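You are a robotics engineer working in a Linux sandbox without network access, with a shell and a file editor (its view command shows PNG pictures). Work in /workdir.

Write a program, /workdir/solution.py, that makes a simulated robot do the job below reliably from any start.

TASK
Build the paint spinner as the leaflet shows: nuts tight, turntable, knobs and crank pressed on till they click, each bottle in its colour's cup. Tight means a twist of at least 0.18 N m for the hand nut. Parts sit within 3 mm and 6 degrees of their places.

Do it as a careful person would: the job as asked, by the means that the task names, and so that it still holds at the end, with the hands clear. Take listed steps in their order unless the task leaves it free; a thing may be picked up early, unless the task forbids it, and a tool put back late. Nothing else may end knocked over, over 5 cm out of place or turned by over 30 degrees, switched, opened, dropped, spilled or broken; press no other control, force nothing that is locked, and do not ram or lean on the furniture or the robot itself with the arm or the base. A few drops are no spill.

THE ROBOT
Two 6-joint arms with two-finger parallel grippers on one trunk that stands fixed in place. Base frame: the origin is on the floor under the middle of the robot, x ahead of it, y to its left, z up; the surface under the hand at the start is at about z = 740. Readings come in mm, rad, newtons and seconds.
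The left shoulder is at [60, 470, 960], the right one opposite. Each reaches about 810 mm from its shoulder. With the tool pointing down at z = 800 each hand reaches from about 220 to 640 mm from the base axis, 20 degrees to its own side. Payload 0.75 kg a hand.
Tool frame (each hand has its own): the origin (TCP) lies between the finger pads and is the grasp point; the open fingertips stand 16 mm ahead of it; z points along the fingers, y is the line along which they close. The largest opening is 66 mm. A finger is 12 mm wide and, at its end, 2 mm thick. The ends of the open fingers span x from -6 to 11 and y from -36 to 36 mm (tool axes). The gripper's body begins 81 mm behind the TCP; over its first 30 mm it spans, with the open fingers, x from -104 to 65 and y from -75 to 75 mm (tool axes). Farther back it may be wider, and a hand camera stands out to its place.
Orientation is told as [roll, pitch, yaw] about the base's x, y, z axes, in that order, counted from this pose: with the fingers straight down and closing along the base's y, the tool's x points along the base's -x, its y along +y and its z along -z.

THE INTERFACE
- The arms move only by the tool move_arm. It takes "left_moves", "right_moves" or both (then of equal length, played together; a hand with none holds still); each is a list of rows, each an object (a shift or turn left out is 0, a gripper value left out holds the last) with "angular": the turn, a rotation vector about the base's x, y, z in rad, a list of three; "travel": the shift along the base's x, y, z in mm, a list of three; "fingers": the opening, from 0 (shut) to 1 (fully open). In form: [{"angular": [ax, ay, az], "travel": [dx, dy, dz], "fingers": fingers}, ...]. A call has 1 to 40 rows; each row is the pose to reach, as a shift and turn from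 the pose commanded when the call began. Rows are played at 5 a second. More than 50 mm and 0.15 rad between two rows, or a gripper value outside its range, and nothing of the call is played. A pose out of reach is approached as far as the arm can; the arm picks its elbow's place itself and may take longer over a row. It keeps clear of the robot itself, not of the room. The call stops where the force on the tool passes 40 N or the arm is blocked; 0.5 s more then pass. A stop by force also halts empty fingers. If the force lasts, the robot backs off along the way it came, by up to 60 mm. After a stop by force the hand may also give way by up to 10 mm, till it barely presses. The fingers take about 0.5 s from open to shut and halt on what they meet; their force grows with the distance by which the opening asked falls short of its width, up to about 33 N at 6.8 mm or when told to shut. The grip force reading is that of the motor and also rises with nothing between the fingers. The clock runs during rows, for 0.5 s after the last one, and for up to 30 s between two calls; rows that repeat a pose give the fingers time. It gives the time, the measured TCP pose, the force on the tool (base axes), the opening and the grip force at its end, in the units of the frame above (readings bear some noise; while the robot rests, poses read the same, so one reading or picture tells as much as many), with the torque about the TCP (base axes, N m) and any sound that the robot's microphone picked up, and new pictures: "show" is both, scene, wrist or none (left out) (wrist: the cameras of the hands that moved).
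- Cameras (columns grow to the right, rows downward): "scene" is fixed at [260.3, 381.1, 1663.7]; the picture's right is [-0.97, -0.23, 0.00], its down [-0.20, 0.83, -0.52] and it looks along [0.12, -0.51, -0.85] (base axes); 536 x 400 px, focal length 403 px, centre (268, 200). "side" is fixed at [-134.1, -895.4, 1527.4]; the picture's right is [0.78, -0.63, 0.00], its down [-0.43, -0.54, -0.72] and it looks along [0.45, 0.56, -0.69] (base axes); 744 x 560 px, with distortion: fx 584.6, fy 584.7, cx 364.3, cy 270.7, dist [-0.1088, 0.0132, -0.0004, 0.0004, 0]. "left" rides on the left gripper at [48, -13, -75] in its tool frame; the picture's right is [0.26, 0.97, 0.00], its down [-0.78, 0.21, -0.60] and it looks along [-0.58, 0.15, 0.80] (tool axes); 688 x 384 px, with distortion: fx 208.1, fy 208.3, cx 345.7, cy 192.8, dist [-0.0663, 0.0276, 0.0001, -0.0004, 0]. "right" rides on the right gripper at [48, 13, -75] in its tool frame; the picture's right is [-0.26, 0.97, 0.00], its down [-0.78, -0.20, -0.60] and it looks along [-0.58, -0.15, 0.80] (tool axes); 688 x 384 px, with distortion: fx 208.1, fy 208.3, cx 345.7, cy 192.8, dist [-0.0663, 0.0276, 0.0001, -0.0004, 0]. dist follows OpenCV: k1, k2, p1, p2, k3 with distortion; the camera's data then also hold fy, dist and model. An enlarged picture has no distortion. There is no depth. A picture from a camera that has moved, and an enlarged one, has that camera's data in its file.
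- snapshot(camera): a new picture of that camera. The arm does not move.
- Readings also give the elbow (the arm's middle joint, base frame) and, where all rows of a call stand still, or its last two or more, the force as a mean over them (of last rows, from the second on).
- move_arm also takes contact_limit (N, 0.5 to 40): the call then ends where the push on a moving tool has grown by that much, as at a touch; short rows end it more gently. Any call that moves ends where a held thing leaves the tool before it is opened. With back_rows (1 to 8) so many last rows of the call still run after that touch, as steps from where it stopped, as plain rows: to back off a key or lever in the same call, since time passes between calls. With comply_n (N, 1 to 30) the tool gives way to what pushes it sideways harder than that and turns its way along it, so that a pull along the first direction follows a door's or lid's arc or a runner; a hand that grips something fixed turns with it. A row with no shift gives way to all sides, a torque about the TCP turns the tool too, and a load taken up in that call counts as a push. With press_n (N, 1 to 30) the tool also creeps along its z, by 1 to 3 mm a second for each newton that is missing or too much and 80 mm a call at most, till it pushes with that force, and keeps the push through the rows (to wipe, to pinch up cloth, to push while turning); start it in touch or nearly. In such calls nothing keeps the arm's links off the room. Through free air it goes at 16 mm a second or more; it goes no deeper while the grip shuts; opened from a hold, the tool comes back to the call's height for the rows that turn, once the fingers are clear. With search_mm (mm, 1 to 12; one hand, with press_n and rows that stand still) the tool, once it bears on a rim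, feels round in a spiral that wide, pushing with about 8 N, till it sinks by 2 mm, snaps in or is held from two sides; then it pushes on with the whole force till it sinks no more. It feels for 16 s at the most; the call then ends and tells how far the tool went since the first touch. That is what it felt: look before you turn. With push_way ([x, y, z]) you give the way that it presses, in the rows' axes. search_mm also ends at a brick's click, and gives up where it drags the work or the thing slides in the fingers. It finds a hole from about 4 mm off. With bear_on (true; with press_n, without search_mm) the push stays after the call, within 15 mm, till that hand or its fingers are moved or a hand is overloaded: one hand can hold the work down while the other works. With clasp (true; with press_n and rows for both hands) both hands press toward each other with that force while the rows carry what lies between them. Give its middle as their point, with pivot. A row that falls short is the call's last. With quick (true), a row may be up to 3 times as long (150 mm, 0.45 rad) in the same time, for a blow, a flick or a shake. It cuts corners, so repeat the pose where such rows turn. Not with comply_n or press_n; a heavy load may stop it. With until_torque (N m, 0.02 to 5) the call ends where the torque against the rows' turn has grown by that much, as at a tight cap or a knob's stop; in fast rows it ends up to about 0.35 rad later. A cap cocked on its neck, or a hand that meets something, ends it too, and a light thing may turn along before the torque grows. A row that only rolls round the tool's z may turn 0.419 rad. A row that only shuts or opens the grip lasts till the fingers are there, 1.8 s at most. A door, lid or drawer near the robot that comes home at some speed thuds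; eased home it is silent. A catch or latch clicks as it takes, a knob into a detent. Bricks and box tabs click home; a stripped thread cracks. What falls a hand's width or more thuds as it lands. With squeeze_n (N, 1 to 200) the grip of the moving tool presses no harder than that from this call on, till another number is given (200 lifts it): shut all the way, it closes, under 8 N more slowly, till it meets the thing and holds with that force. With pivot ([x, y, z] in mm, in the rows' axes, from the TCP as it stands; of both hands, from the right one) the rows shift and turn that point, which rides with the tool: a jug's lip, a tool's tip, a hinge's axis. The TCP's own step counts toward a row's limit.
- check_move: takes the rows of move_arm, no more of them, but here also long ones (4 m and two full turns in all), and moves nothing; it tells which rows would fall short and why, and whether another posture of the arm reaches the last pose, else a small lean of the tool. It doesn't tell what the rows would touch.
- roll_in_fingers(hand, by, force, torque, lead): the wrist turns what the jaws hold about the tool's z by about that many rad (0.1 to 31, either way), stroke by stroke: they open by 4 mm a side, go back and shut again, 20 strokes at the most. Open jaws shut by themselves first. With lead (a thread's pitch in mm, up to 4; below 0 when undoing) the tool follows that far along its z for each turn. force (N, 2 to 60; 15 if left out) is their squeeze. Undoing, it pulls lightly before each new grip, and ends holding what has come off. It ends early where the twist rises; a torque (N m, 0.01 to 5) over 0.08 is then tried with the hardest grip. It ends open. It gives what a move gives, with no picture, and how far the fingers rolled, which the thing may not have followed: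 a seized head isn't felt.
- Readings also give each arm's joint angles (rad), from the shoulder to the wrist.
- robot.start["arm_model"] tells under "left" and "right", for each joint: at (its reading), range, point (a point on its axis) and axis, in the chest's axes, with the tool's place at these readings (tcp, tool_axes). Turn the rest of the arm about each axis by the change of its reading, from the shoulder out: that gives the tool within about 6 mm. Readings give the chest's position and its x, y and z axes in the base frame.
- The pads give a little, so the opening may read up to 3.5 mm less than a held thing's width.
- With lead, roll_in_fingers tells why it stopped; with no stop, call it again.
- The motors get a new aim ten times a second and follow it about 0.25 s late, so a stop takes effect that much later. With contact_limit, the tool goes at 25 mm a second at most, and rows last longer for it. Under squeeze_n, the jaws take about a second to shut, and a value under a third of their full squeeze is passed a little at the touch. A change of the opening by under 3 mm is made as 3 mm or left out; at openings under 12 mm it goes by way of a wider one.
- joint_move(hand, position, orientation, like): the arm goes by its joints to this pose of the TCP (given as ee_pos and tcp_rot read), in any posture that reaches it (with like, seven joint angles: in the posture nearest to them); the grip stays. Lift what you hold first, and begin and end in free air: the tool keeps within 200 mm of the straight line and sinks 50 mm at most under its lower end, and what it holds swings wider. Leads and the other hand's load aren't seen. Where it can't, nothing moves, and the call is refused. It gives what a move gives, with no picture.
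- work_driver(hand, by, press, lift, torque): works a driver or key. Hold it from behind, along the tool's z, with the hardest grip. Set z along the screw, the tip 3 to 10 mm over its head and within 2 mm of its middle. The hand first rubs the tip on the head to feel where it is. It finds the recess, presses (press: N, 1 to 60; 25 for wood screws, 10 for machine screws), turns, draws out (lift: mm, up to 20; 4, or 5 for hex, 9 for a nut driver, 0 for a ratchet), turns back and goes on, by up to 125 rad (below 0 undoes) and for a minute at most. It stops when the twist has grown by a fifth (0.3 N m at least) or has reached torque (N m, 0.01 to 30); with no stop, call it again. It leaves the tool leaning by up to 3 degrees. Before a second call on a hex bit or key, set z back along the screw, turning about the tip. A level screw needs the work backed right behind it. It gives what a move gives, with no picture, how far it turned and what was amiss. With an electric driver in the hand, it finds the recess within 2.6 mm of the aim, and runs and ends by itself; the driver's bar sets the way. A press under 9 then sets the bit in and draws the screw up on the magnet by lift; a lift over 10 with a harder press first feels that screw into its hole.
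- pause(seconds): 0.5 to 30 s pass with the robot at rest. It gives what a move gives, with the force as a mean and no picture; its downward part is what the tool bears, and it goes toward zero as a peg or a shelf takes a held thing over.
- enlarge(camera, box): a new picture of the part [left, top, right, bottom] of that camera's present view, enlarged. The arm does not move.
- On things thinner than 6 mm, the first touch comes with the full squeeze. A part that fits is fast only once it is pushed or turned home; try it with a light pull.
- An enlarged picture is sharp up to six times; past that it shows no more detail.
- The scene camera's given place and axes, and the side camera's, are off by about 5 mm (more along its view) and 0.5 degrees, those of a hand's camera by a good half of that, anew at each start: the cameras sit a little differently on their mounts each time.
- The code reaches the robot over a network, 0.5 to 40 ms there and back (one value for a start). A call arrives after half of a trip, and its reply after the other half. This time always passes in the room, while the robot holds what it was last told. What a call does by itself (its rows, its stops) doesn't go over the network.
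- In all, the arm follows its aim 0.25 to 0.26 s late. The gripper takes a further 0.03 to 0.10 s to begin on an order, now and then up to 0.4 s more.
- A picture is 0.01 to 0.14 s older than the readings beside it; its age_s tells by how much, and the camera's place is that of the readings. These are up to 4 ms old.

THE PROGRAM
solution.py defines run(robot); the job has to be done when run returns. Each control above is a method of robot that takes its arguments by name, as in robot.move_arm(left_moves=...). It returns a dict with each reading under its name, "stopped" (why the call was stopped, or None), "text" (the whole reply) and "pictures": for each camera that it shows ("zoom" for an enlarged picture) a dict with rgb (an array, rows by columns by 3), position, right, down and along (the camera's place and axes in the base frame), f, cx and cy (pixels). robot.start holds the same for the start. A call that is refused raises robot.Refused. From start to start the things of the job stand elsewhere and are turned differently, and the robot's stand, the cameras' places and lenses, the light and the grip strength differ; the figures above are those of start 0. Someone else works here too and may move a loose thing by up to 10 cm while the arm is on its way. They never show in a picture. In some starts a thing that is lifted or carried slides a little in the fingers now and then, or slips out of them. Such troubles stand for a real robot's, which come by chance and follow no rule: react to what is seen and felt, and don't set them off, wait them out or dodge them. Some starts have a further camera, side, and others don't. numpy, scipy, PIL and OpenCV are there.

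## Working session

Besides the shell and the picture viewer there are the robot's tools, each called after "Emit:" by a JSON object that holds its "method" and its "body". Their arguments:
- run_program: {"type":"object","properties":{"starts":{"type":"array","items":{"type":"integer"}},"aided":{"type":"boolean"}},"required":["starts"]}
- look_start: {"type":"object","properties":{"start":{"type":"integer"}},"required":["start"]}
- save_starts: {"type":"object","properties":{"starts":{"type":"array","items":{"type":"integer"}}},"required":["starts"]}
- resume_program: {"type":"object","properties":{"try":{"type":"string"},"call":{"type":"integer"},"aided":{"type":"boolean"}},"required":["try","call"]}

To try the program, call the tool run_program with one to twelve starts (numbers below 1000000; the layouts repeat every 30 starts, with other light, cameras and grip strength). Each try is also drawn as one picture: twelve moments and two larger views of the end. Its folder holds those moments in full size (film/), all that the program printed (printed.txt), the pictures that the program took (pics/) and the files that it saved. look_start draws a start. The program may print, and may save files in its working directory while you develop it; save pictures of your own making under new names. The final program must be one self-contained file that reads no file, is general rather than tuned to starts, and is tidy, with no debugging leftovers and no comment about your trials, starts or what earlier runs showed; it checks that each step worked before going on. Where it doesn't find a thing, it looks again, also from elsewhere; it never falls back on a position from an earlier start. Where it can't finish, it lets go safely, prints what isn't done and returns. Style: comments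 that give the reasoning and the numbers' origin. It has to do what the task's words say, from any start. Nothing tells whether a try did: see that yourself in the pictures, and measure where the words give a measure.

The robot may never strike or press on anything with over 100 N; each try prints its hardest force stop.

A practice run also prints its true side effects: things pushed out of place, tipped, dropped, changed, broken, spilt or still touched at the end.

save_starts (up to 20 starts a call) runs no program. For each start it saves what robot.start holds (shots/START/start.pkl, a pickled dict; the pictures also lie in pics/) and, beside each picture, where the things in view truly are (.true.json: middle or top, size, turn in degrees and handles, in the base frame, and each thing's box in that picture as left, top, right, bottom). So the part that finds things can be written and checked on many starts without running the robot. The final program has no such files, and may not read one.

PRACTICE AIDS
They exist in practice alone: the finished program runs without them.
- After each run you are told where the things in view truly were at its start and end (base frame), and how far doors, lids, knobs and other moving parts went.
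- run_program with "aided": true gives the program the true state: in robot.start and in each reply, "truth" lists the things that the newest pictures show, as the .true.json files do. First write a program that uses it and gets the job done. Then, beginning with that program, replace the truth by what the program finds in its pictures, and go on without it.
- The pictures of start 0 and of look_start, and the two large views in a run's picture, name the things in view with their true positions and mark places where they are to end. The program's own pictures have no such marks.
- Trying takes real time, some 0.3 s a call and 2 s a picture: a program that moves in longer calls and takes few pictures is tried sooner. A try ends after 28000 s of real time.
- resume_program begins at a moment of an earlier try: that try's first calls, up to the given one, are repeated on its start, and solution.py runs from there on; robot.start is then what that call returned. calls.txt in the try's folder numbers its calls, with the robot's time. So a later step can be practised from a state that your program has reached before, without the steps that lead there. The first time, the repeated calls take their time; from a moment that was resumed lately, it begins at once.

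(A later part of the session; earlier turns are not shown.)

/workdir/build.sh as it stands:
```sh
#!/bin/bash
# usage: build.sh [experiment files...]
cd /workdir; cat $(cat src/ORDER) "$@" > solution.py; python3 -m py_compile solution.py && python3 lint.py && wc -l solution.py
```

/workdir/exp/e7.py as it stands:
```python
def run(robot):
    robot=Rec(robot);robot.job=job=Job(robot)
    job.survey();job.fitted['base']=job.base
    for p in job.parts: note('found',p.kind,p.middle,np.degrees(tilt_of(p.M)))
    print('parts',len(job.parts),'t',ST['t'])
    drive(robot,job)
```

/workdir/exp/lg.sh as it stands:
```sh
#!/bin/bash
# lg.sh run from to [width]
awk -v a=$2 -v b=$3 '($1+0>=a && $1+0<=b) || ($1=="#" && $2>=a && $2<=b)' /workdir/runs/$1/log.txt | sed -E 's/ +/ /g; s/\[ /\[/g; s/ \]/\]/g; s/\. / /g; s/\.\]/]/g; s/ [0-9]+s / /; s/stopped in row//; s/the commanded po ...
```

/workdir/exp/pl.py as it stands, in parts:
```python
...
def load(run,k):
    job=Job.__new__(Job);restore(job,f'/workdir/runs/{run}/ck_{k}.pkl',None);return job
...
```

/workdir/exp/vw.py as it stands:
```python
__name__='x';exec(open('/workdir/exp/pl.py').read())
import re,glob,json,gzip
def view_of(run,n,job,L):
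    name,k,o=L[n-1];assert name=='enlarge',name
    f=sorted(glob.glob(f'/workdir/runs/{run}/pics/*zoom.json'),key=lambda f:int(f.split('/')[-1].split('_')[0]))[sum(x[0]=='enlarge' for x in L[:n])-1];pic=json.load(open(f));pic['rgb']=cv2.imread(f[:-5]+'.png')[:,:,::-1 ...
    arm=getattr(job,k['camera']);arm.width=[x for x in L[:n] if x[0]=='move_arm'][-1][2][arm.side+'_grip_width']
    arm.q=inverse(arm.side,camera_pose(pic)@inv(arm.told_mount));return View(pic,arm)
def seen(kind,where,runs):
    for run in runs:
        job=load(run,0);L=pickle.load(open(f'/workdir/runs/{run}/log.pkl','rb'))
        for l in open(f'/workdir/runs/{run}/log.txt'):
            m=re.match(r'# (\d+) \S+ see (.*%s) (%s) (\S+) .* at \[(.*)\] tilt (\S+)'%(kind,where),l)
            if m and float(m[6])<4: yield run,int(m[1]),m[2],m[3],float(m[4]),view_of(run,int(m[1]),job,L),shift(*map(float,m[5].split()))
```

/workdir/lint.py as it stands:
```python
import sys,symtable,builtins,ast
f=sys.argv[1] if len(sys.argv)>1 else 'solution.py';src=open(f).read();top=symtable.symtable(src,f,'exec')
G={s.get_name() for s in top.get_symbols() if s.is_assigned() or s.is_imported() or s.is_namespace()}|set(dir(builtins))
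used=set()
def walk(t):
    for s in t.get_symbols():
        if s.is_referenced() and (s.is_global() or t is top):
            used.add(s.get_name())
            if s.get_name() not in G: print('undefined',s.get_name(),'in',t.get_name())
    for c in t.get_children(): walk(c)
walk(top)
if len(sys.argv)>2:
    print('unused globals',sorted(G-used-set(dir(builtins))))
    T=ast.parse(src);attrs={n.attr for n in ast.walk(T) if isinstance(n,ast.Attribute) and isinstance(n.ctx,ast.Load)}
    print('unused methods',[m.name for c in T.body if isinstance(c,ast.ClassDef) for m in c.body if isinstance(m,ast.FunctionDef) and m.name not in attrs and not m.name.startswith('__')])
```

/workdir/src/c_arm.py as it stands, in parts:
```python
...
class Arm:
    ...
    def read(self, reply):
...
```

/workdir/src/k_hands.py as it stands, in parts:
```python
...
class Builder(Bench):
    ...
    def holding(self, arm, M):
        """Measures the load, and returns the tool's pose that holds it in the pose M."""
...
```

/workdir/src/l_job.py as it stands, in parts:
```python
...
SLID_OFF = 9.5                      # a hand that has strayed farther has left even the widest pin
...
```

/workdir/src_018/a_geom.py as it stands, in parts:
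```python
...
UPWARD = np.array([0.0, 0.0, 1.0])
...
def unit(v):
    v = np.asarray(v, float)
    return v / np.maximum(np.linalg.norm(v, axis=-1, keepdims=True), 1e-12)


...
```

```bash
cd /workdir && for r in runs/01[678]_start*; do echo "$r $(awk '/CHECKPOINT 13/,/CHECKPOINT 14/' $r/log.txt | grep -E '^#.* (plan|mishap|pecked)' | awk '{ if ($4=="plan") printf "| %s/%s%s ", int($8+0.5), int($9+0.5), ($NF=="None"?"":"s"); else if ($4=="pecked") printf "."; else printf "[%s %s %s]", $5,$6,$7}')"; done | cut -c6-170
```

```text
016_start32 [is out of][is out of][is out of][is out of][is out of][is out of][is out of][is out of]
016_start33 | 89/50 
016_start36 | 90/90s [blocked the fingers]| 90/90s [blocked the fingers]| 90/90s | 89/50 [won't go on][won't go on]| 89/50 [won't go on][won't go on]| 89/50 [won't g
016_start37 | 91/60 
016_start39 | 99/80 
016_start41 
016_start44 | 89/60 
016_start48 | 89/40 
016_start50 | 91/70 
016_start51 | 90/50 [won't go on]
016_start53 
016_start58 | 90/70 
017_start31 | 100/50 ......
017_start34 | 90/50 ....
017_start35 | 90/90 .........
017_start38 | 89/60 .
017_start40 | 91/60 .
017_start42 | 90/40 .
017_start43 | 89/70 .
017_start45 | 1/0 .
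017_start46 | 90/90 ............[won't go on]............[won't go on]| 90/50 .
017_start47 | 90/50 .......
017_start49 | 90/70 ......
017_start52 
018_start54 | 90/60 .
018_start55 | 91/80 .
018_start56 | 90/60 ............[won't go on]............[won't go on]| 90/40 ..
018_start57 | 91/70 ...
018_start59 | 90/60 ...
018_start62 | 91/70 ............[won't go on]............[won't go on]| 90/80 ............[won't go on]............[won't go on]| 90/80 ............[won't go on]....
018_start66 | 90/80s | 90/40 .[isn't on its][is out of][is out of][is out of][is out of][is out of][is out of][is out of]
018_start69 | 90/70 .
018_start70 | 91/70 .
018_start80 | 91/50 .
018_start81 | 90/50 ....
018_start83 
```

```bash
cd /workdir && cat > exp/d2.py <<'E'
exec(open('/workdir/exp/vw.py').read())
for r in sorted(glob.glob('/workdir/runs/01[78]_start*')):
    run=r.split('/')[-1];ck=None
    try: L=pickle.load(open(r+'/log.pkl','rb'));job=load(run,13)
    except: continue
    cur=[]
    for l in open(r+'/log.txt'):
        m=re.search(r'CHECKPOINT (\d+)',l)
        if m: ck=int(m[1])
        if ck!=13: continue
        m=re.match(r'# (\d+) \S+ see crank see_rider (\S+) d \[(.*?)\] \[(.*?)\]',l)
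        if m: sr=(m[2],np.array(m[3].split(),float)[2],np.array(m[4].split(),float))
        m=re.match(r'# (\d+) \S+ pecked \[(.*?)\] (\S+)',l)
        if m:
            n,k,o=L[int(m[1])-1];h='left' if 'left_moves' in k else 'right';a=getattr(job,h);a.read(o);T=a.tool
            u=unit(T[:3,2]*(1,1,0));v=np.cross(UPWARD,u);t=np.array(m[2].split(),float)
            cur.append((round(t@u,1),round(t@v,1),float(m[3])))
            if float(m[3])<6.7 or len(cur)==12:
                print(run[4:],m[1],'lean',round(np.degrees(np.arccos(-T[2,2]))),len(cur),'OK' if float(m[3])<6.7 else 'FAIL','last %.1f %.1f %.1f'%cur[-1],'h',np.round(np.percentile([c[2] for c in cur],[0,50,100]),1),'rider',sr[0],sr[1],'%.1f %.1f %.1f'%(sr[2]@u,sr[2]@v,sr[2][2]));cur=[]
E
python3 exp/d2.py | cut -c1-170 | head -40
```

```text
start31 1110 lean 50 6 OK last -0.1 2.6 2.0 h [ 2.  13.  13.1] rider 0.74 0.79 0.4 -0.4 -0.0
start34 1001 lean 50 4 OK last 1.5 0.7 -0.4 h [-0.4 10.2 10.5] rider 0.88 0.75 -0.4 -0.2 -0.5
start35 1016 lean 91 9 OK last 3.0 -2.9 0.7 h [ 0.7 11.5 11.8] rider 0.85 0.69 -0.6 0.4 0.2
start38 1118 lean 60 1 OK last -0.7 -1.4 1.9 h [1.9 1.9 1.9] rider 0.75 -3.29 -0.3 0.3 -0.3
start40 1210 lean 58 1 OK last 0.0 0.2 2.5 h [2.5 2.5 2.5] rider 0.84 0.2 0.4 0.5 0.3
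start42 970 lean 39 1 OK last 1.0 -0.2 0.9 h [0.9 0.9 0.9] rider 0.84 1.72 0.4 0.8 -0.9
start43 1102 lean 71 1 OK last -0.6 -0.8 -0.1 h [-0.1 -0.1 -0.1] rider 0.79 0.4 -1.6 -0.6 -0.2
start45 1023 lean 0 1 OK last -0.4 -0.5 1.3 h [1.3 1.3 1.3] rider 0.68 0.27 -0.7 -0.3 0.1
start46 1112 lean 91 12 FAIL last -0.1 1.1 10.6 h [10.2 10.8 11.1] rider 0.73 1.88 0.2 0.5 -0.2
start46 1199 lean 91 12 FAIL last 1.3 -1.7 10.5 h [10.3 10.5 10.7] rider 0.76 9.21 3.6 0.9 0.1
start46 1254 lean 50 1 OK last 0.5 -0.5 -1.7 h [-1.7 -1.7 -1.7] rider 0.63 2.98 0.2 -0.2 -0.1
start47 1428 lean 50 7 OK last -1.5 -2.2 2.4 h [ 2.4 13.3 13.6] rider 0.86 -0.28 0.5 -0.1 -0.8
start49 1154 lean 69 6 OK last 0.7 -0.2 1.8 h [ 1.8 12.2 12.6] rider 0.84 -0.47 0.7 -0.3 -0.2
start54 1019 lean 60 1 OK last 0.6 -0.1 1.6 h [1.6 1.6 1.6] rider 0.84 -0.22 -0.9 0.1 0.0
start55 1160 lean 80 1 OK last -0.7 0.3 -0.4 h [-0.4 -0.4 -0.4] rider 0.74 -1.58 0.0 0.8 -0.5
start56 1009 lean 60 12 FAIL last -2.3 3.7 11.6 h [11.6 11.9 12.1] rider 0.60 2.7 5.7 -2.2 -1.5
start56 1080 lean 60 12 FAIL last -0.7 0.8 12.2 h [11.8 12.2 12.5] rider 0.59 -0.41 5.8 -2.0 -2.5
start56 1136 lean 40 2 OK last -1.1 0.6 1.3 h [ 1.3  7.  12.7] rider 0.84 -2.42 0.3 0.4 0.0
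start57 994 lean 70 3 OK last 0.8 -1.9 0.6 h [ 0.6 11.8 12.2] rider 0.70 -1.09 0.1 1.1 0.0
start59 1035 lean 60 3 OK last -0.5 -0.4 -0.9 h [-0.9 10.5 10.6] rider 0.86 0.22 -0.6 -0.8 0.3
start62 1296 lean 70 12 FAIL last 1.8 1.2 10.8 h [10.5 10.9 11.5] rider 0.85 5.9 0.3 -0.1 -0.8
start62 1379 lean 70 12 FAIL last 0.1 2.7 12.8 h [12.  12.5 12.8] rider 0.85 1.59 0.2 0.2 -0.8
start62 1499 lean 80 12 FAIL last 1.4 -0.8 11.8 h [11.6 11.8 12.1] rider 0.83 0.72 0.2 -0.0 -0.8
start62 1585 lean 81 12 FAIL last -1.4 2.1 12.3 h [12.  12.3 12.5] rider 0.80 0.58 0.2 -0.0 -0.3
start62 1701 lean 80 12 FAIL last 2.5 1.8 12.3 h [11.7 12.  12.3] rider 0.86 -0.94 0.0 0.2 -0.6
start62 1753 lean 80 6 OK last -2.0 -0.1 1.0 h [ 1.  12.3 12.5] rider 0.81 1.76 0.2 0.1 -0.8
start66 1091 lean 36 1 OK last 0.3 -0.2 1.7 h [1.7 1.7 1.7] rider 0.85 -1.34 0.4 -0.4 -0.3
start69 953 lean 70 1 OK last 0.4 -0.4 1.3 h [1.3 1.3 1.3] rider 0.87 0.99 0.2 0.3 -0.3
start70 1274 lean 69 1 OK last 0.6 -1.1 2.2 h [2.2 2.2 2.2] rider 0.86 -0.16 0.2 -0.6 -0.3
start80 1065 lean 50 1 OK last -1.5 -0.3 -0.9 h [-0.9 -0.9 -0.9] rider 0.88 -0.11 -0.4 0.4 0.1
start81 1119 lean 50 4 OK last 1.8 -1.3 -1.6 h [-1.6 10.  10.2] rider 0.88 1.15 -0.0 0.6 -0.9
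```

```bash
cd /workdir
./build.sh exp/dbg.py exp/e7.py
```

```text
2512 solution.py
```

Emit:
{"method": "run_program", "body": {"starts": [96,113,126,143,82,92,74,67,78,63,88,71]}}

```text
start 96: the program ran to its end; ended at 2418 s after 1522 calls; force stops 0; side effects: none; picture: runs/019_start96/film.png
truly, at the start (base frame, mm): spinner base middle [545.0, -150.0, 771.0], turned 0.0 degrees; crank gear middle [676.0, -322.0, 776.0], turned -100.0 degrees; double gear middle [553.0, -400.0, 762.0], turned -78.0 degrees; spindle gear middle [352.0, 24.0, 778.0], turned -68.0 degrees; spacer middle [462.0, -8.0, 749.0], turned 12.0 degrees; spacer middle [568.0, -298.0, 757.0], turned 55.0 degrees; gear bridge middle [608.0, -560.0, 762.0], turned 12.0 degrees; splash guard middle [616.0, 223.0, 767.0], turned -155.0 degrees; paper dish middle [359.0, 198.0, 753.0], turned -78.0 degrees; squeeze bottle middle [813.0, -479.0, 778.0], turned 83.0 degrees; squeeze bottle middle [698.0, -488.0, 783.0], turned 41.0 degrees; squeeze bottle middle [460.0, -512.0, 783.0], turned -88.0 degrees; hand nut middle [270.0, 170.0, 748.0], turned 77.0 degrees; hand nut middle [448.0, -433.0, 753.0], turned 102.0 degrees; crank middle [503.0, -507.0, 756.0], turned 92.0 degrees; crank grip middle [710.0, -595.0, 748.0], turned 72.0 degrees
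truly, at the end (base frame, mm): spinner base middle [544.0, -150.0, 771.0], turned 0.0 degrees; crank gear middle [619.0, -140.0, 779.0], turned -79.0 degrees; double gear middle [559.0, -140.0, 765.0], turned -18.0 degrees; spindle gear middle [499.0, -141.0, 781.0], turned -123.0 degrees; spacer middle [407.0, -140.0, 766.0], turned 93.0 degrees; spacer middle [681.0, -141.0, 766.0], turned -67.0 degrees; gear bridge middle [545.0, -140.0, 789.0], turned 0.0 degrees; splash guard middle [499.0, -140.0, 811.0], turned 118.0 degrees; paper dish middle [499.0, -141.0, 814.0], turned 18.0 degrees; squeeze bottle middle [592.0, -213.0, 787.0], turned 158.0 degrees; squeeze bottle middle [634.0, -213.0, 787.0], turned 74.0 degrees; squeeze bottle middle [677.0, -214.0, 787.0], turned 140.0 degrees; hand nut middle [681.0, -140.0, 796.0], turned -129.0 degrees; hand nut middle [407.0, -140.0, 796.0], turned 122.0 degrees; crank middle [631.0, -141.0, 810.0], turned -2.0 degrees; crank grip middle [647.0, -141.0, 822.0], turned -88.0 degrees
parts 17 t 151.7

start 113: the program ran to its end; ended at 386 s after 254 calls; force stops 0; side effects: none; picture: runs/019_start113/film.png
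truly, at the start (base frame, mm): spinner base middle [567.0, -95.0, 771.0], turned -20.0 degrees; crank gear middle [710.0, -351.0, 776.0], turned -173.0 degrees; double gear middle [541.0, -342.0, 762.0], turned -86.0 degrees; spindle gear middle [466.0, 109.0, 778.0], turned 158.0 degrees; spacer middle [406.0, 98.0, 763.0], turned 97.0 degrees; spacer middle [455.0, -286.0, 763.0], turned -88.0 degrees; gear bridge middle [605.0, -506.0, 762.0], turned -3.0 degrees; splash guard middle [636.0, 298.0, 768.0], turned 175.0 degrees; paper dish middle [484.0, 337.0, 753.0], turned 2.0 degrees; squeeze bottle middle [801.0, -378.0, 778.0], turned -177.0 degrees; squeeze bottle middle [637.0, -432.0, 783.0], turned -86.0 degrees; squeeze bottle middle [588.0, -435.0, 783.0], turned -36.0 degrees; hand nut middle [340.0, 202.0, 747.0], turned -14.0 degrees; hand nut middle [432.0, -360.0, 753.0], turned 94.0 degrees; crank middle [440.0, -409.0, 756.0], turned -157.0 degrees; crank grip middle [411.0, -489.0, 754.0], turned -84.0 degrees
truly, at the end (base frame, mm): spinner base middle [567.0, -95.0, 771.0], turned -20.0 degrees; crank gear middle [672.0, -249.0, 786.0], turned -173.0 degrees; double gear middle [541.0, -342.0, 762.0], turned -86.0 degrees; spindle gear middle [466.0, 109.0, 778.0], turned 158.0 degrees; spacer middle [406.0, 98.0, 763.0], turned 97.0 degrees; spacer middle [455.0, -286.0, 763.0], turned -88.0 degrees; gear bridge middle [605.0, -506.0, 762.0], turned -3.0 degrees; splash guard middle [636.0, 298.0, 768.0], turned 175.0 degrees; paper dish middle [484.0, 337.0, 753.0], turned 2.0 degrees; squeeze bottle middle [801.0, -378.0, 778.0], turned -177.0 degrees; squeeze bottle middle [637.0, -432.0, 783.0], turned -86.0 degrees; squeeze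 bottle middle [588.0, -435.0, 783.0], turned -36.0 degrees; hand nut middle [340.0, 202.0, 747.0], turned -14.0 degrees; hand nut middle [432.0, -360.0, 753.0], turned 94.0 degrees; crank middle [440.0, -409.0, 756.0], turned -157.0 degrees; crank grip middle [413.0, -488.0, 754.0], turned 5.0 degrees
parts 17 t 154.6
crank gear Failure("the crank gear wasn't found")

start 126: the program ran to its end; ended at 2546 s after 1503 calls; force stops 0; side effects: none; picture: runs/019_start126/film.png
truly, at the start (base frame, mm): spinner base middle [545.0, -150.0, 771.0], turned 0.0 degrees; crank gear middle [676.0, -322.0, 776.0], turned -100.0 degrees; double gear middle [553.0, -400.0, 762.0], turned -78.0 degrees; spindle gear middle [352.0, 24.0, 778.0], turned -68.0 degrees; spacer middle [462.0, -8.0, 749.0], turned 12.0 degrees; spacer middle [568.0, -298.0, 757.0], turned 55.0 degrees; gear bridge middle [608.0, -560.0, 762.0], turned 12.0 degrees; splash guard middle [616.0, 223.0, 767.0], turned -155.0 degrees; paper dish middle [359.0, 198.0, 753.0], turned -78.0 degrees; squeeze bottle middle [813.0, -479.0, 778.0], turned 83.0 degrees; squeeze bottle middle [698.0, -488.0, 783.0], turned 41.0 degrees; squeeze bottle middle [460.0, -512.0, 783.0], turned -88.0 degrees; hand nut middle [270.0, 170.0, 748.0], turned 77.0 degrees; hand nut middle [448.0, -433.0, 753.0], turned 102.0 degrees; crank middle [503.0, -507.0, 756.0], turned 92.0 degrees; crank grip middle [710.0, -595.0, 748.0], turned 72.0 degrees
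truly, at the end (base frame, mm): spinner base middle [544.0, -150.0, 771.0], turned 0.0 degrees; crank gear middle [619.0, -140.0, 779.0], turned -56.0 degrees; double gear middle [559.0, -141.0, 765.0], turned -81.0 degrees; spindle gear middle [499.0, -140.0, 781.0], turned -84.0 degrees; spacer middle [408.0, -141.0, 766.0], turned 138.0 degrees; spacer middle [681.0, -140.0, 766.0], turned -28.0 degrees; gear bridge middle [545.0, -140.0, 789.0], turned 0.0 degrees; splash guard middle [501.0, -141.0, 811.0], turned 117.0 degrees; paper dish middle [499.0, -140.0, 814.0], turned -45.0 degrees; squeeze bottle middle [593.0, -213.0, 787.0], turned 165.0 degrees; squeeze bottle middle [635.0, -213.0, 787.0], turned 87.0 degrees; squeeze bottle middle [678.0, -213.0, 787.0], turned 152.0 degrees; hand nut middle [681.0, -140.0, 796.0], turned -126.0 degrees; hand nut middle [407.0, -141.0, 796.0], turned 118.0 degrees; crank middle [632.0, -140.0, 810.0], turned 3.0 degrees; crank grip middle [647.0, -139.0, 822.0], turned -89.0 degrees
parts 17 t 155.7

start 143: the program ran to its end; ended at 765 s after 434 calls; force stops 0; side effects: none; picture: runs/019_start143/film.png
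truly, at the start (base frame, mm): spinner base middle [567.0, -95.0, 771.0], turned -20.0 degrees; crank gear middle [710.0, -351.0, 776.0], turned -173.0 degrees; double gear middle [541.0, -342.0, 762.0], turned -86.0 degrees; spindle gear middle [466.0, 109.0, 778.0], turned 158.0 degrees; spacer middle [406.0, 99.0, 763.0], turned 97.0 degrees; spacer middle [455.0, -286.0, 763.0], turned -88.0 degrees; gear bridge middle [605.0, -506.0, 762.0], turned -3.0 degrees; splash guard middle [636.0, 298.0, 768.0], turned 175.0 degrees; paper dish middle [484.0, 338.0, 753.0], turned 2.0 degrees; squeeze bottle middle [801.0, -378.0, 778.0], turned -177.0 degrees; squeeze bottle middle [638.0, -432.0, 783.0], turned -86.0 degrees; squeeze bottle middle [588.0, -434.0, 783.0], turned -36.0 degrees; hand nut middle [340.0, 202.0, 747.0], turned -14.0 degrees; hand nut middle [432.0, -360.0, 753.0], turned 94.0 degrees; crank middle [440.0, -409.0, 756.0], turned -157.0 degrees; crank grip middle [411.0, -488.0, 754.0], turned -84.0 degrees
truly, at the end (base frame, mm): spinner base middle [567.0, -95.0, 771.0], turned -20.0 degrees; crank gear middle [641.0, -110.0, 779.0], turned -150.0 degrees; double gear middle [584.0, -91.0, 765.0], turned -24.0 degrees; spindle gear middle [528.0, -70.0, 781.0], turned 102.0 degrees; spacer middle [441.0, -40.0, 766.0], turned 76.0 degrees; spacer middle [699.0, -131.0, 766.0], turned 8.0 degrees; gear bridge middle [612.0, -506.0, 762.0], turned -3.0 degrees; splash guard middle [636.0, 298.0, 768.0], turned 175.0 degrees; paper dish middle [484.0, 338.0, 753.0], turned 2.0 degrees; squeeze bottle middle [801.0, -378.0, 778.0], turned -177.0 degrees; squeeze bottle middle [638.0, -431.0, 783.0], turned -86.0 degrees; squeeze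 bottle middle [588.0, -434.0, 783.0], turned -36.0 degrees; hand nut middle [340.0, 202.0, 747.0], turned -14.0 degrees; hand nut middle [432.0, -359.0, 753.0], turned 94.0 degrees; crank middle [441.0, -409.0, 756.0], turned -157.0 degrees; crank grip middle [413.0, -488.0, 754.0], turned 5.0 degrees
parts 17 t 153.7
bridge Failure('the bridge: lost sight of the base')

start 82: the program ran to its end; ended at 2345 s after 1491 calls; force stops 0; side effects: none; picture: runs/019_start82/film.png
truly, at the start (base frame, mm): spinner base middle [490.0, -85.0, 771.0], turned -80.0 degrees; crank gear middle [613.0, -310.0, 776.0], turned -82.0 degrees; double gear middle [495.0, -327.0, 762.0], turned -82.0 degrees; spindle gear middle [482.0, 114.0, 778.0], turned -90.0 degrees; spacer middle [444.0, 78.0, 753.0], turned -159.0 degrees; spacer middle [400.0, -300.0, 763.0], turned -82.0 degrees; gear bridge middle [538.0, -490.0, 762.0], turned 8.0 degrees; splash guard middle [505.0, 293.0, 768.0], turned -82.0 degrees; paper dish middle [264.0, 341.0, 753.0], turned -92.0 degrees; squeeze bottle middle [755.0, -339.0, 778.0], turned 68.0 degrees; squeeze bottle middle [613.0, -414.0, 783.0], turned -96.0 degrees; squeeze bottle middle [395.0, -402.0, 783.0], turned 116.0 degrees; hand nut middle [278.0, 144.0, 753.0], turned 20.0 degrees; hand nut middle [549.0, -404.0, 753.0], turned -165.0 degrees; crank middle [456.0, -440.0, 756.0], turned -122.0 degrees; crank grip middle [578.0, -542.0, 748.0], turned -19.0 degrees
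truly, at the end (base frame, mm): spinner base middle [483.0, -80.0, 771.0], turned -78.0 degrees; crank gear middle [508.0, -151.0, 779.0], turned -36.0 degrees; double gear middle [496.0, -92.0, 765.0], turned -59.0 degrees; spindle gear middle [484.0, -34.0, 781.0], turned -102.0 degrees; spacer middle [465.0, 56.0, 766.0], turned 134.0 degrees; spacer middle [521.0, -212.0, 766.0], turned -97.0 degrees; gear bridge middle [492.0, -78.0, 789.0], turned -78.0 degrees; splash guard middle [483.0, -33.0, 811.0], turned -168.0 degrees; paper dish middle [484.0, -33.0, 814.0], turned 39.0 degrees; squeeze bottle middle [432.0, -139.0, 787.0], turned 138.0 degrees; squeeze bottle middle [439.0, -181.0, 787.0], turned -23.0 degrees; squeeze bottle middle [449.0, -221.0, 787.0], turned -170.0 degrees; hand nut middle [465.0, 56.0, 796.0], turned 105.0 degrees; hand nut middle [521.0, -212.0, 796.0], turned -143.0 degrees; crank middle [512.0, -163.0, 810.0], turned -71.0 degrees; crank grip middle [517.0, -177.0, 822.0], turned 178.0 degrees
parts 17 t 151.3

start 92: the program ran to its end; ended at 2116 s after 1322 calls; force stops 0; side effects: none; picture: runs/019_start92/film.png
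truly, at the start (base frame, mm): spinner base middle [476.0, -148.0, 771.0], turned -5.0 degrees; crank gear middle [594.0, -414.0, 776.0], turned -85.0 degrees; double gear middle [474.0, -425.0, 762.0], turned -85.0 degrees; spindle gear middle [338.0, 14.0, 778.0], turned 5.0 degrees; spacer middle [379.0, 24.0, 763.0], turned -85.0 degrees; spacer middle [399.0, -315.0, 757.0], turned -17.0 degrees; gear bridge middle [509.0, -591.0, 762.0], turned 5.0 degrees; splash guard middle [516.0, 216.0, 768.0], turned -86.0 degrees; paper dish middle [309.0, 241.0, 753.0], turned -69.0 degrees; squeeze bottle middle [702.0, -467.0, 778.0], turned -160.0 degrees; squeeze bottle middle [758.0, -484.0, 778.0], turned 71.0 degrees; squeeze bottle middle [513.0, -519.0, 783.0], turned -85.0 degrees; hand nut middle [306.0, 106.0, 753.0], turned -147.0 degrees; hand nut middle [417.0, -529.0, 753.0], turned 16.0 degrees; crank middle [336.0, -512.0, 756.0], turned -85.0 degrees; crank grip middle [378.0, -449.0, 754.0], turned 56.0 degrees
truly, at the end (base frame, mm): spinner base middle [476.0, -148.0, 771.0], turned -5.0 degrees; crank gear middle [551.0, -144.0, 779.0], turned -102.0 degrees; double gear middle [492.0, -139.0, 765.0], turned -37.0 degrees; spindle gear middle [432.0, -134.0, 781.0], turned -19.0 degrees; spacer middle [340.0, -126.0, 766.0], turned -76.0 degrees; spacer middle [614.0, -150.0, 766.0], turned -106.0 degrees; gear bridge middle [477.0, -138.0, 789.0], turned -5.0 degrees; splash guard middle [432.0, -134.0, 811.0], turned 156.0 degrees; paper dish middle [432.0, -134.0, 814.0], turned -173.0 degrees; squeeze bottle middle [519.0, -216.0, 787.0], turned -2.0 degrees; squeeze bottle middle [560.0, -218.0, 787.0], turned 151.0 degrees; squeeze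 bottle middle [602.0, -222.0, 787.0], turned -14.0 degrees; hand nut middle [340.0, -126.0, 796.0], turned 87.0 degrees; hand nut middle [613.0, -150.0, 796.0], turned 150.0 degrees; crank middle [564.0, -145.0, 810.0], turned -4.0 degrees; crank grip middle [579.0, -146.0, 822.0], turned -82.0 degrees
parts 17 t 149.8

start 74: the program ran to its end; ended at 2429 s after 1460 calls; force stops 0; side effects: none; picture: runs/019_start74/film.png
truly, at the start (base frame, mm): spinner base middle [506.0, -175.0, 771.0], turned -99.0 degrees; crank gear middle [533.0, -422.0, 776.0], turned -95.0 degrees; double gear middle [413.0, -411.0, 762.0], turned -95.0 degrees; spindle gear middle [456.0, 52.0, 778.0], turned -95.0 degrees; spacer middle [287.0, 41.0, 749.0], turned 84.0 degrees; spacer middle [343.0, -350.0, 763.0], turned -40.0 degrees; gear bridge middle [418.0, -580.0, 762.0], turned -5.0 degrees; splash guard middle [578.0, 204.0, 768.0], turned -147.0 degrees; paper dish middle [354.0, 252.0, 753.0], turned -147.0 degrees; squeeze bottle middle [637.0, -380.0, 778.0], turned -141.0 degrees; squeeze bottle middle [727.0, -549.0, 778.0], turned 142.0 degrees; squeeze bottle middle [434.0, -510.0, 783.0], turned -95.0 degrees; hand nut middle [337.0, 136.0, 753.0], turned -77.0 degrees; hand nut middle [303.0, -411.0, 753.0], turned 85.0 degrees; crank middle [298.0, -503.0, 756.0], turned -27.0 degrees; crank grip middle [357.0, -628.0, 748.0], turned 113.0 degrees
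truly, at the end (base frame, mm): spinner base middle [505.0, -174.0, 771.0], turned -98.0 degrees; crank gear middle [504.0, -250.0, 779.0], turned -66.0 degrees; double gear middle [513.0, -190.0, 765.0], turned -124.0 degrees; spindle gear middle [522.0, -131.0, 781.0], turned -61.0 degrees; spacer middle [535.0, -40.0, 766.0], turned -52.0 degrees; spacer middle [496.0, -311.0, 766.0], turned -49.0 degrees; gear bridge middle [515.0, -175.0, 789.0], turned -98.0 degrees; splash guard middle [520.0, -130.0, 811.0], turned -152.0 degrees; paper dish middle [522.0, -131.0, 814.0], turned 153.0 degrees; squeeze bottle middle [437.0, -213.0, 787.0], turned -2.0 degrees; squeeze bottle middle [431.0, -254.0, 787.0], turned -135.0 degrees; squeeze bottle middle [425.0, -296.0, 787.0], turned -30.0 degrees; hand nut middle [535.0, -40.0, 796.0], turned 163.0 degrees; hand nut middle [496.0, -311.0, 796.0], turned 91.0 degrees; crank middle [503.0, -262.0, 810.0], turned -96.0 degrees; crank grip middle [501.0, -278.0, 822.0], turned -38.0 degrees
parts 17 t 153.2

start 67: the program ran to its end; ended at 1940 s after 1175 calls; force stops 0; side effects: none; picture: runs/019_start67/film.png
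truly, at the start (base frame, mm): spinner base middle [480.0, -189.0, 771.0], turned -84.0 degrees; crank gear middle [578.0, -422.0, 776.0], turned -86.0 degrees; double gear middle [458.0, -431.0, 762.0], turned -86.0 degrees; spindle gear middle [462.0, 26.0, 778.0], turned -148.0 degrees; spacer middle [300.0, 10.0, 763.0], turned -168.0 degrees; spacer middle [375.0, -346.0, 757.0], turned 162.0 degrees; gear bridge middle [487.0, -632.0, 760.0], turned 177.0 degrees; splash guard middle [605.0, 195.0, 767.0], turned -96.0 degrees; paper dish middle [318.0, 270.0, 752.0], turned 61.0 degrees; squeeze bottle middle [673.0, -387.0, 778.0], turned 78.0 degrees; squeeze bottle middle [672.0, -334.0, 778.0], turned -136.0 degrees; squeeze bottle middle [543.0, -502.0, 783.0], turned 156.0 degrees; hand nut middle [286.0, 59.0, 753.0], turned -120.0 degrees; hand nut middle [314.0, -506.0, 753.0], turned -70.0 degrees; crank middle [367.0, -513.0, 756.0], turned 4.0 degrees; crank grip middle [361.0, -425.0, 754.0], turned -4.0 degrees
truly, at the end (base frame, mm): spinner base middle [482.0, -188.0, 771.0], turned -85.0 degrees; crank gear middle [498.0, -261.0, 779.0], turned -67.0 degrees; double gear middle [494.0, -201.0, 765.0], turned -34.0 degrees; spindle gear middle [488.0, -142.0, 781.0], turned 127.0 degrees; spacer middle [480.0, -51.0, 766.0], turned -156.0 degrees; spacer middle [504.0, -323.0, 766.0], turned 168.0 degrees; gear bridge middle [492.0, -187.0, 789.0], turned -85.0 degrees; splash guard middle [487.0, -142.0, 811.0], turned 176.0 degrees; paper dish middle [487.0, -141.0, 814.0], turned -142.0 degrees; squeeze bottle middle [423.0, -240.0, 787.0], turned 104.0 degrees; squeeze bottle middle [426.0, -283.0, 787.0], turned -97.0 degrees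; squeeze bottle middle [431.0, -324.0, 787.0], turned -110.0 degrees; hand nut middle [480.0, -50.0, 796.0], turned -175.0 degrees; hand nut middle [504.0, -323.0, 796.0], turned -56.0 degrees; crank middle [498.0, -274.0, 810.0], turned -92.0 degrees; crank grip middle [497.0, -289.0, 822.0], turned -26.0 degrees
parts 17 t 151.6

start 78: the program ran to its end; ended at 2650 s after 1703 calls; force stops 0; side effects: none; picture: runs/019_start78/film.png
truly, at the start (base frame, mm): spinner base middle [526.0, -137.0, 771.0], turned 5.0 degrees; crank gear middle [654.0, -388.0, 776.0], turned -81.0 degrees; double gear middle [535.0, -406.0, 762.0], turned -81.0 degrees; spindle gear middle [497.0, 46.0, 778.0], turned 58.0 degrees; spacer middle [365.0, 18.0, 763.0], turned -63.0 degrees; spacer middle [534.0, -285.0, 757.0], turned -124.0 degrees; gear bridge middle [580.0, -569.0, 762.0], turned 9.0 degrees; splash guard middle [584.0, 224.0, 768.0], turned 96.0 degrees; paper dish middle [386.0, 213.0, 753.0], turned -90.0 degrees; squeeze bottle middle [769.0, -380.0, 778.0], turned -78.0 degrees; squeeze bottle middle [778.0, -446.0, 778.0], turned 21.0 degrees; squeeze bottle middle [534.0, -513.0, 783.0], turned -154.0 degrees; hand nut middle [318.0, 68.0, 753.0], turned 24.0 degrees; hand nut middle [393.0, -429.0, 753.0], turned 18.0 degrees; crank middle [396.0, -513.0, 756.0], turned 133.0 degrees; crank grip middle [485.0, -505.0, 754.0], turned 125.0 degrees
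truly, at the end (base frame, mm): spinner base middle [527.0, -135.0, 771.0], turned 6.0 degrees; crank gear middle [601.0, -117.0, 779.0], turned -79.0 degrees; double gear middle [541.0, -123.0, 765.0], turned -102.0 degrees; spindle gear middle [481.0, -130.0, 781.0], turned -24.0 degrees; spacer middle [390.0, -138.0, 766.0], turned -27.0 degrees; spacer middle [663.0, -111.0, 766.0], turned -28.0 degrees; gear bridge middle [527.0, -125.0, 789.0], turned 6.0 degrees; splash guard middle [482.0, -130.0, 811.0], turned 6.0 degrees; paper dish middle [481.0, -129.0, 814.0], turned 38.0 degrees; squeeze bottle middle [582.0, -192.0, 787.0], turned 1.0 degrees; squeeze bottle middle [624.0, -187.0, 787.0], turned 99.0 degrees; squeeze bottle middle [666.0, -183.0, 787.0], turned -58.0 degrees; hand nut middle [390.0, -139.0, 796.0], turned 8.0 degrees; hand nut middle [663.0, -111.0, 796.0], turned 41.0 degrees; crank middle [613.0, -116.0, 810.0], turned 6.0 degrees; crank grip middle [629.0, -114.0, 822.0], turned -101.0 degrees
parts 17 t 153.0
nut Failure("the nut doesn't get tight")

start 63: the program ran to its end; ended at 2611 s after 1581 calls; force stops 0; side effects: none; picture: runs/019_start63/film.png
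truly, at the start (base frame, mm): spinner base middle [557.0, -210.0, 771.0], turned 6.0 degrees; crank gear middle [665.0, -398.0, 776.0], turned -84.0 degrees; double gear middle [545.0, -411.0, 762.0], turned -84.0 degrees; spindle gear middle [554.0, 21.0, 778.0], turned -175.0 degrees; spacer middle [342.0, 2.0, 757.0], turned 10.0 degrees; spacer middle [469.0, -397.0, 763.0], turned 22.0 degrees; gear bridge middle [583.0, -576.0, 762.0], turned 6.0 degrees; splash guard middle [663.0, 215.0, 768.0], turned 102.0 degrees; paper dish middle [395.0, 249.0, 753.0], turned 81.0 degrees; squeeze bottle middle [758.0, -368.0, 778.0], turned 113.0 degrees; squeeze bottle middle [648.0, -514.0, 783.0], turned 146.0 degrees; squeeze bottle middle [563.0, -498.0, 783.0], turned 62.0 degrees; hand nut middle [558.0, 146.0, 753.0], turned -2.0 degrees; hand nut middle [494.0, -534.0, 753.0], turned 105.0 degrees; crank middle [409.0, -507.0, 756.0], turned -169.0 degrees; crank grip middle [467.0, -496.0, 754.0], turned 114.0 degrees
truly, at the end (base frame, mm): spinner base middle [557.0, -210.0, 771.0], turned 6.0 degrees; crank gear middle [630.0, -193.0, 779.0], turned -72.0 degrees; double gear middle [571.0, -199.0, 765.0], turned -82.0 degrees; spindle gear middle [511.0, -204.0, 781.0], turned -94.0 degrees; spacer middle [692.0, -187.0, 766.0], turned -132.0 degrees; spacer middle [419.0, -213.0, 766.0], turned 97.0 degrees; gear bridge middle [556.0, -200.0, 789.0], turned 6.0 degrees; splash guard middle [510.0, -205.0, 811.0], turned 91.0 degrees; paper dish middle [511.0, -204.0, 814.0], turned -25.0 degrees; squeeze bottle middle [611.0, -268.0, 787.0], turned 165.0 degrees; squeeze bottle middle [652.0, -264.0, 787.0], turned -179.0 degrees; squeeze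 bottle middle [695.0, -259.0, 787.0], turned 35.0 degrees; hand nut middle [692.0, -186.0, 796.0], turned 159.0 degrees; hand nut middle [419.0, -214.0, 796.0], turned -137.0 degrees; crank middle [642.0, -191.0, 810.0], turned 7.0 degrees; crank grip middle [658.0, -189.0, 822.0], turned -126.0 degrees
parts 17 t 153.2

start 88: the program ran to its end; ended at 1905 s after 1177 calls; force stops 0; side effects: none; picture: runs/019_start88/film.png
truly, at the start (base frame, mm): spinner base middle [486.0, -234.0, 771.0], turned -12.0 degrees; crank gear middle [585.0, -469.0, 776.0], turned -90.0 degrees; double gear middle [465.0, -468.0, 762.0], turned -90.0 degrees; spindle gear middle [512.0, -40.0, 778.0], turned 142.0 degrees; spacer middle [406.0, -72.0, 749.0], turned 8.0 degrees; spacer middle [375.0, -428.0, 763.0], turned -90.0 degrees; gear bridge middle [467.0, -630.0, 762.0], turned 0.0 degrees; splash guard middle [572.0, 101.0, 768.0], turned -151.0 degrees; paper dish middle [349.0, 210.0, 753.0], turned -40.0 degrees; squeeze bottle middle [711.0, -555.0, 778.0], turned -87.0 degrees; squeeze bottle middle [766.0, -474.0, 778.0], turned 163.0 degrees; squeeze bottle middle [494.0, -565.0, 783.0], turned -90.0 degrees; hand nut middle [340.0, 72.0, 753.0], turned 95.0 degrees; hand nut middle [355.0, -477.0, 753.0], turned 90.0 degrees; crank middle [338.0, -558.0, 756.0], turned -171.0 degrees; crank grip middle [449.0, -578.0, 754.0], turned -169.0 degrees
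truly, at the end (base frame, mm): spinner base middle [486.0, -235.0, 771.0], turned -12.0 degrees; crank gear middle [561.0, -240.0, 779.0], turned -46.0 degrees; double gear middle [502.0, -228.0, 765.0], turned -85.0 degrees; spindle gear middle [444.0, -215.0, 781.0], turned 94.0 degrees; spacer middle [354.0, -196.0, 766.0], turned 41.0 degrees; spacer middle [622.0, -253.0, 766.0], turned 59.0 degrees; gear bridge middle [488.0, -225.0, 789.0], turned -12.0 degrees; splash guard middle [444.0, -216.0, 811.0], turned -119.0 degrees; paper dish middle [444.0, -215.0, 814.0], turned 29.0 degrees; squeeze bottle middle [519.0, -307.0, 787.0], turned 82.0 degrees; squeeze bottle middle [561.0, -315.0, 787.0], turned -134.0 degrees; squeeze bottle middle [601.0, -323.0, 787.0], turned -89.0 degrees; hand nut middle [354.0, -197.0, 796.0], turned -161.0 degrees; hand nut middle [622.0, -253.0, 796.0], turned -35.0 degrees; crank middle [573.0, -242.0, 810.0], turned -10.0 degrees; crank grip middle [589.0, -245.0, 822.0], turned -99.0 degrees
parts 17 t 151.7

start 71: the program ran to its end; ended at 2127 s after 1319 calls; force stops 0; side effects: none; picture: runs/019_start71/film.png
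truly, at the start (base frame, mm): spinner base middle [400.0, -311.0, 771.0], turned 172.0 degrees; crank gear middle [426.0, -584.0, 776.0], turned -104.0 degrees; double gear middle [310.0, -555.0, 762.0], turned -104.0 degrees; spindle gear middle [291.0, -184.0, 756.0], turned -15.0 degrees; spacer middle [461.0, -146.0, 763.0], turned -6.0 degrees; spacer middle [240.0, -478.0, 763.0], turned -150.0 degrees; gear bridge middle [288.0, -722.0, 762.0], turned -14.0 degrees; splash guard middle [651.0, 21.0, 767.0], turned -110.0 degrees; paper dish middle [362.0, 123.0, 753.0], turned 32.0 degrees; squeeze bottle middle [521.0, -707.0, 778.0], turned -149.0 degrees; squeeze bottle middle [430.0, -685.0, 783.0], turned 3.0 degrees; squeeze bottle middle [330.0, -668.0, 783.0], turned -179.0 degrees; hand nut middle [290.0, -44.0, 753.0], turned 66.0 degrees; hand nut middle [201.0, -537.0, 753.0], turned 76.0 degrees; crank middle [193.0, -636.0, 756.0], turned -18.0 degrees; crank grip middle [258.0, -639.0, 760.0], turned 76.0 degrees
truly, at the end (base frame, mm): spinner base middle [392.0, -321.0, 771.0], turned 167.0 degrees; crank gear middle [317.0, -314.0, 779.0], turned -44.0 degrees; double gear middle [376.0, -327.0, 765.0], turned -97.0 degrees; spindle gear middle [434.0, -340.0, 781.0], turned 95.0 degrees; spacer middle [524.0, -361.0, 766.0], turned 27.0 degrees; spacer middle [257.0, -300.0, 766.0], turned -93.0 degrees; gear bridge middle [390.0, -330.0, 789.0], turned 167.0 degrees; splash guard middle [434.0, -341.0, 811.0], turned 174.0 degrees; paper dish middle [434.0, -340.0, 814.0], turned 32.0 degrees; squeeze bottle middle [359.0, -249.0, 787.0], turned 19.0 degrees; squeeze bottle middle [319.0, -240.0, 787.0], turned 34.0 degrees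; squeeze bottle middle [278.0, -230.0, 787.0], turned -149.0 degrees; hand nut middle [524.0, -360.0, 796.0], turned 60.0 degrees; hand nut middle [256.0, -301.0, 796.0], turned 103.0 degrees; crank middle [305.0, -312.0, 810.0], turned 170.0 degrees; crank grip middle [290.0, -309.0, 822.0], turned 156.0 degrees
parts 17 t 245.9
```

```bash
cd /workdir; grep -n "^#" runs/019_start113/log.txt | sed -n 18,50p | cut -c1-200
```

```text
70:# 100 155s CHECKPOINT 0
75:# 105 195s see crank gear inspect 0.80 d [-0.03 -0.05  0.01] [-0.07  1.16  0.54] at [ 711.21 -356.11  743.36] tilt 0.29
76:# 105 195s plan crank gear 0.85 right 0.10 30.00 [-4.11 -0.43 47.16] None
79:# 108 199s see crank gear grasp 0.76 d [0.24 0.24 0.19] [-0.98  0.29  0.68] at [ 710.54 -355.82  743.56] tilt 0.42
88:# 117 210s see crank gear check_load 0.69 d [-0.53  0.17 -0.3 ] [-0.75  1.49  0.54] at [ 706.96 -355.37  769.16] tilt 1.11
91:# 119 215s mishap stopped in row 7 (right hand): the held thing left the tool; the commanded pose is now the measured one
96:# 124 223s see base find_base_again 0.83 d [-0.12  0.38  0.1 ] [-1.24 -0.58 -1.49]
99:# 127 228s see crank gear inspect 0.08 d [0. 0. 0.] [0. 0. 0.] at [ 629.72 -165.68  746.  ] tilt 0.59
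167:# 252 380s Traceback (most recent call last):
```

```bash
cd /workdir && awk '/CHECKPOINT 5/,0' runs/019_start143/log.txt | grep "^#" | head -50 | cut -c1-200
```

```text
# 306 544s CHECKPOINT 5
# 309 552s see bridge inspect 0.98 d [ 0.88  1.21 -0.03] [-0.04  0.3   2.8 ] at [ 605.04 -511.18  754.19] tilt 0.60
# 309 552s plan bridge 4.46 right 0.12 20.00 [-22.53  -0.    12.77] None
# 312 556s see bridge grasp 0.94 d [0.01 0.05 0.02] [-0.02  1.16 -0.39] at [ 605.09 -509.99  753.54] tilt 0.18
# 321 567s see bridge check_load 0.90 d [ 1.24 -0.42 -0.62] [1.53 1.94 0.16] at [ 608.47 -507.56  781.75] tilt 1.35
# 321 567s mishap sits badly in the hand
# 323 569s see bridge check_load 0.90 d [ 0.25 -0.   -0.02] [ 0.05 -0.04 -0.04] at [ 608.49 -507.95  803.5 ] tilt 1.43
# 326 576s mishap lost sight of the base
# 327 576s see bridge check_load 0.84 d [-0.47 -0.45  0.1 ] [-0.15 -0.12 -0.08] at [ 505.67 -160.74 1066.06] tilt 8.22
# 338 600s see base find_base_again 0.86 d [-0.15  0.18 -0.05] [-0.39 -0.67 -0.94]
# 341 606s see bridge inspect 0.97 d [-0.12  0.5   0.02] [-0.11 -0.62  0.89] at [ 605.58 -511.12  754.08] tilt 0.52
# 341 606s plan bridge 4.57 right 0.15 20.00 [-22.53   0.    12.77] None
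# 344 610s see bridge grasp 0.93 d [ 0.17 -0.05  0.01] [0.3  0.89 0.29] at [ 606.06 -510.21  753.74] tilt 0.20
# 352 620s see bridge check_load 0.91 d [ 1.17 -0.26 -0.  ] [ 1.96  1.86 -0.11] at [ 606.9  -508.27  780.98] tilt 1.48
# 352 620s mishap sits badly in the hand
# 354 622s see bridge check_load 0.89 d [ 0.14 -0.02 -0.03] [ 0.07 -0.05 -0.03] at [ 608.2  -509.32  800.65] tilt 1.37
# 357 629s mishap lost sight of the base
# 358 629s see bridge check_load 0.86 d [-0.28 -0.21 -0.  ] [ 0.37  0.22 -0.26] at [ 505.36 -161.23 1063.83] tilt 8.56
# 370 654s see base find_base_again 0.86 d [ 0.01 -0.02  0.02] [0.1  0.27 0.05]
# 373 660s see bridge inspect 0.98 d [-0.57  0.91  0.09] [-0.97 -0.69  0.9 ] at [ 607.08 -511.31  754.19] tilt 0.51
# 373 660s plan bridge 4.70 right 0.12 20.00 [-22.53   0.    12.77] None
# 376 664s see bridge grasp 0.95 d [ 0.32 -0.01  0.01] [ 0.2   0.73 -0.06] at [ 607.45 -510.57  753.64] tilt 0.34
# 385 675s see bridge check_load 0.90 d [ 1.16 -0.12 -0.12] [ 0.37 -0.03 -0.19] at [ 607.72 -510.53  780.22] tilt 1.53
# 385 675s mishap sits badly in the hand
# 387 677s see bridge check_load 0.90 d [ 0.03 -0.03 -0.03] [ 0.03 -0.02 -0.04] at [ 606.12 -509.21  799.41] tilt 1.73
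# 390 684s mishap lost sight of the base
# 391 684s see bridge check_load 0.87 d [ 0.15  0.17 -0.09] [ 0.36  0.13 -0.19] at [ 503.39 -162.7  1061.69] tilt 9.15
# 403 709s see base find_base_again 0.87 d [-0.01  0.   -0.  ] [-0.51  0.16 -0.03]
# 406 715s see bridge inspect 0.97 d [-0.23  1.31  0.06] [-0.97 -0.67  0.13] at [ 609.6  -511.2   753.98] tilt 0.41
# 406 715s plan bridge 4.55 right 0.12 20.00 [-22.53   0.    12.77] None
# 409 719s see bridge grasp 0.96 d [ 0.2   0.02 -0.02] [0.1  0.74 0.35] at [ 609.8  -510.45  753.81] tilt 0.25
# 418 730s see bridge check_load 0.89 d [ 1.26 -0.51 -0.21] [-0.17 -0.37 -0.54] at [ 608.39 -509.63  780.41] tilt 1.66
# 418 730s mishap sits badly in the hand
# 420 732s see bridge check_load 0.89 d [ 0.13  0.   -0.02] [-0.01 -0.03 -0.02] at [ 608.24 -510.82  800.95] tilt 1.83
# 423 739s mishap lost sight of the base
# 423 739s Traceback (most recent call last):
```

```bash
cd /workdir && exp/lg.sh 019_start113 116 136 170 30; ls runs/019_start113/film | tail -3
```

```text
116 r take<fetch r3 [-1.4 0.6 22] p[706.1 -356.4 817.6] F[-1 -1 -2] M[0.05 -0.1 -0.03] w18.9 g23 
# 117 see crank gear check_load 0.69 d [-0.53 0.17 -0.3] [-0.75 1.49 0.54] at [706.96 -355.37 769.16] tilt 1.11
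118 r travel<bring_over r2 [-2.4 0.6 39.1] p[706.7 -355.3 857.3] F[-1 1 -3] M[0.04 -0.09 -0.02] w18.9 g22 
119 r swing_to<travel r12 [-169.1 299.3 -9.3] p[628.6 -167 859.2] F[0 -1 -1] M[-0.03 0 -0.03] w0.0 g10  7 (right hand): the held thing left the tool;  
# 119 mishap  7 (right hand): the held thing left the tool; 
120 r fingers<back_off r1 [0 0 0] p[628.4 -166.7 859.2] F[0 0 -0] M[0 0.02 -0.02] w5.9 g0 
121 r back_off<recover r8 [1.8 0.2 56.5] p[628.9 -168.4 893.7] F[-1 -0 -2] M[0.04 -0.07 0.01] w5.9 g0 
122 r travel<look_from_above r10 [-22.1 -7.9 176.9] p[617.6 -174.5 1074.5] F[3 2 0] M[0.07 -0.07 0.01] w5.9 g0 
123 r swing_to<travel r7 [-130.5 3.2 -9.8] p[490 -173.5 1078.9] F[7 4 2] M[0.02 -0.08 -0.02] w65.7 g0 
# 124 see base find_base_again 0.83 d [-0.12 0.38 0.1] [-1.24 -0.58 -1.49]
125 r swing_to<travel r7 [86.1 -37.8 -43.7] p[567.9 -212 1048.8] F[-8 -4 -3] M[0.01 -0.1 0] w65.7 g0 
126 r travel<look_from_above r9 [50.9 27.5 -151.9] p[615.3 -187.1 895.2] F[-9 -4 -1] M[-0.1 0.09 -0.01] w65.7 g0 
# 127 see crank gear inspect 0.08 d [0 0 0] [0 0 0] at [629.72 -165.68 746] tilt 0.59
128 r travel<look_from_above r6 [-29.4 -14.3 120.6] p[591.2 -199.8 996.5] F[-2 -2 -2] M[0.01 -0.12 0] w65.7 g0 
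129 r swing_to<travel r11 [-51.5 -12.9 -2.3] p[540.9 -210.4 999.7] F[6 2 1] M[-0.03 0.08 0.02] w65.7 g0 
131 r travel<look_from_above r2 [-0.2 1.1 38.6] p[541.1 -210.3 1031.7] F[-1 1 -2] M[0.05 -0.08 -0.02] w65.7 g0 
132 r swing_to<travel r7 [-34.2 29.9 -17] p[505.6 -183.9 1037.3] F[-7 -4 -3] M[0.09 -0.08 -0.04] w65.7 g0 
134 r swing_to<travel r6 [-10.9 -91 12.2] p[496.7 -271.4 1039.2] F[5 2 2] M[-0.04 0.08 -0.01] w65.7 g0 
136 r swing_to<travel r10 [100.2 6.4 -9.2] p[591.3 -264.1 1039.3] F[-9 -3 -3] M[0.02 -0.08 0] w65.7 g0 
09_275s.png
10_345s.png
11_386s.png
```

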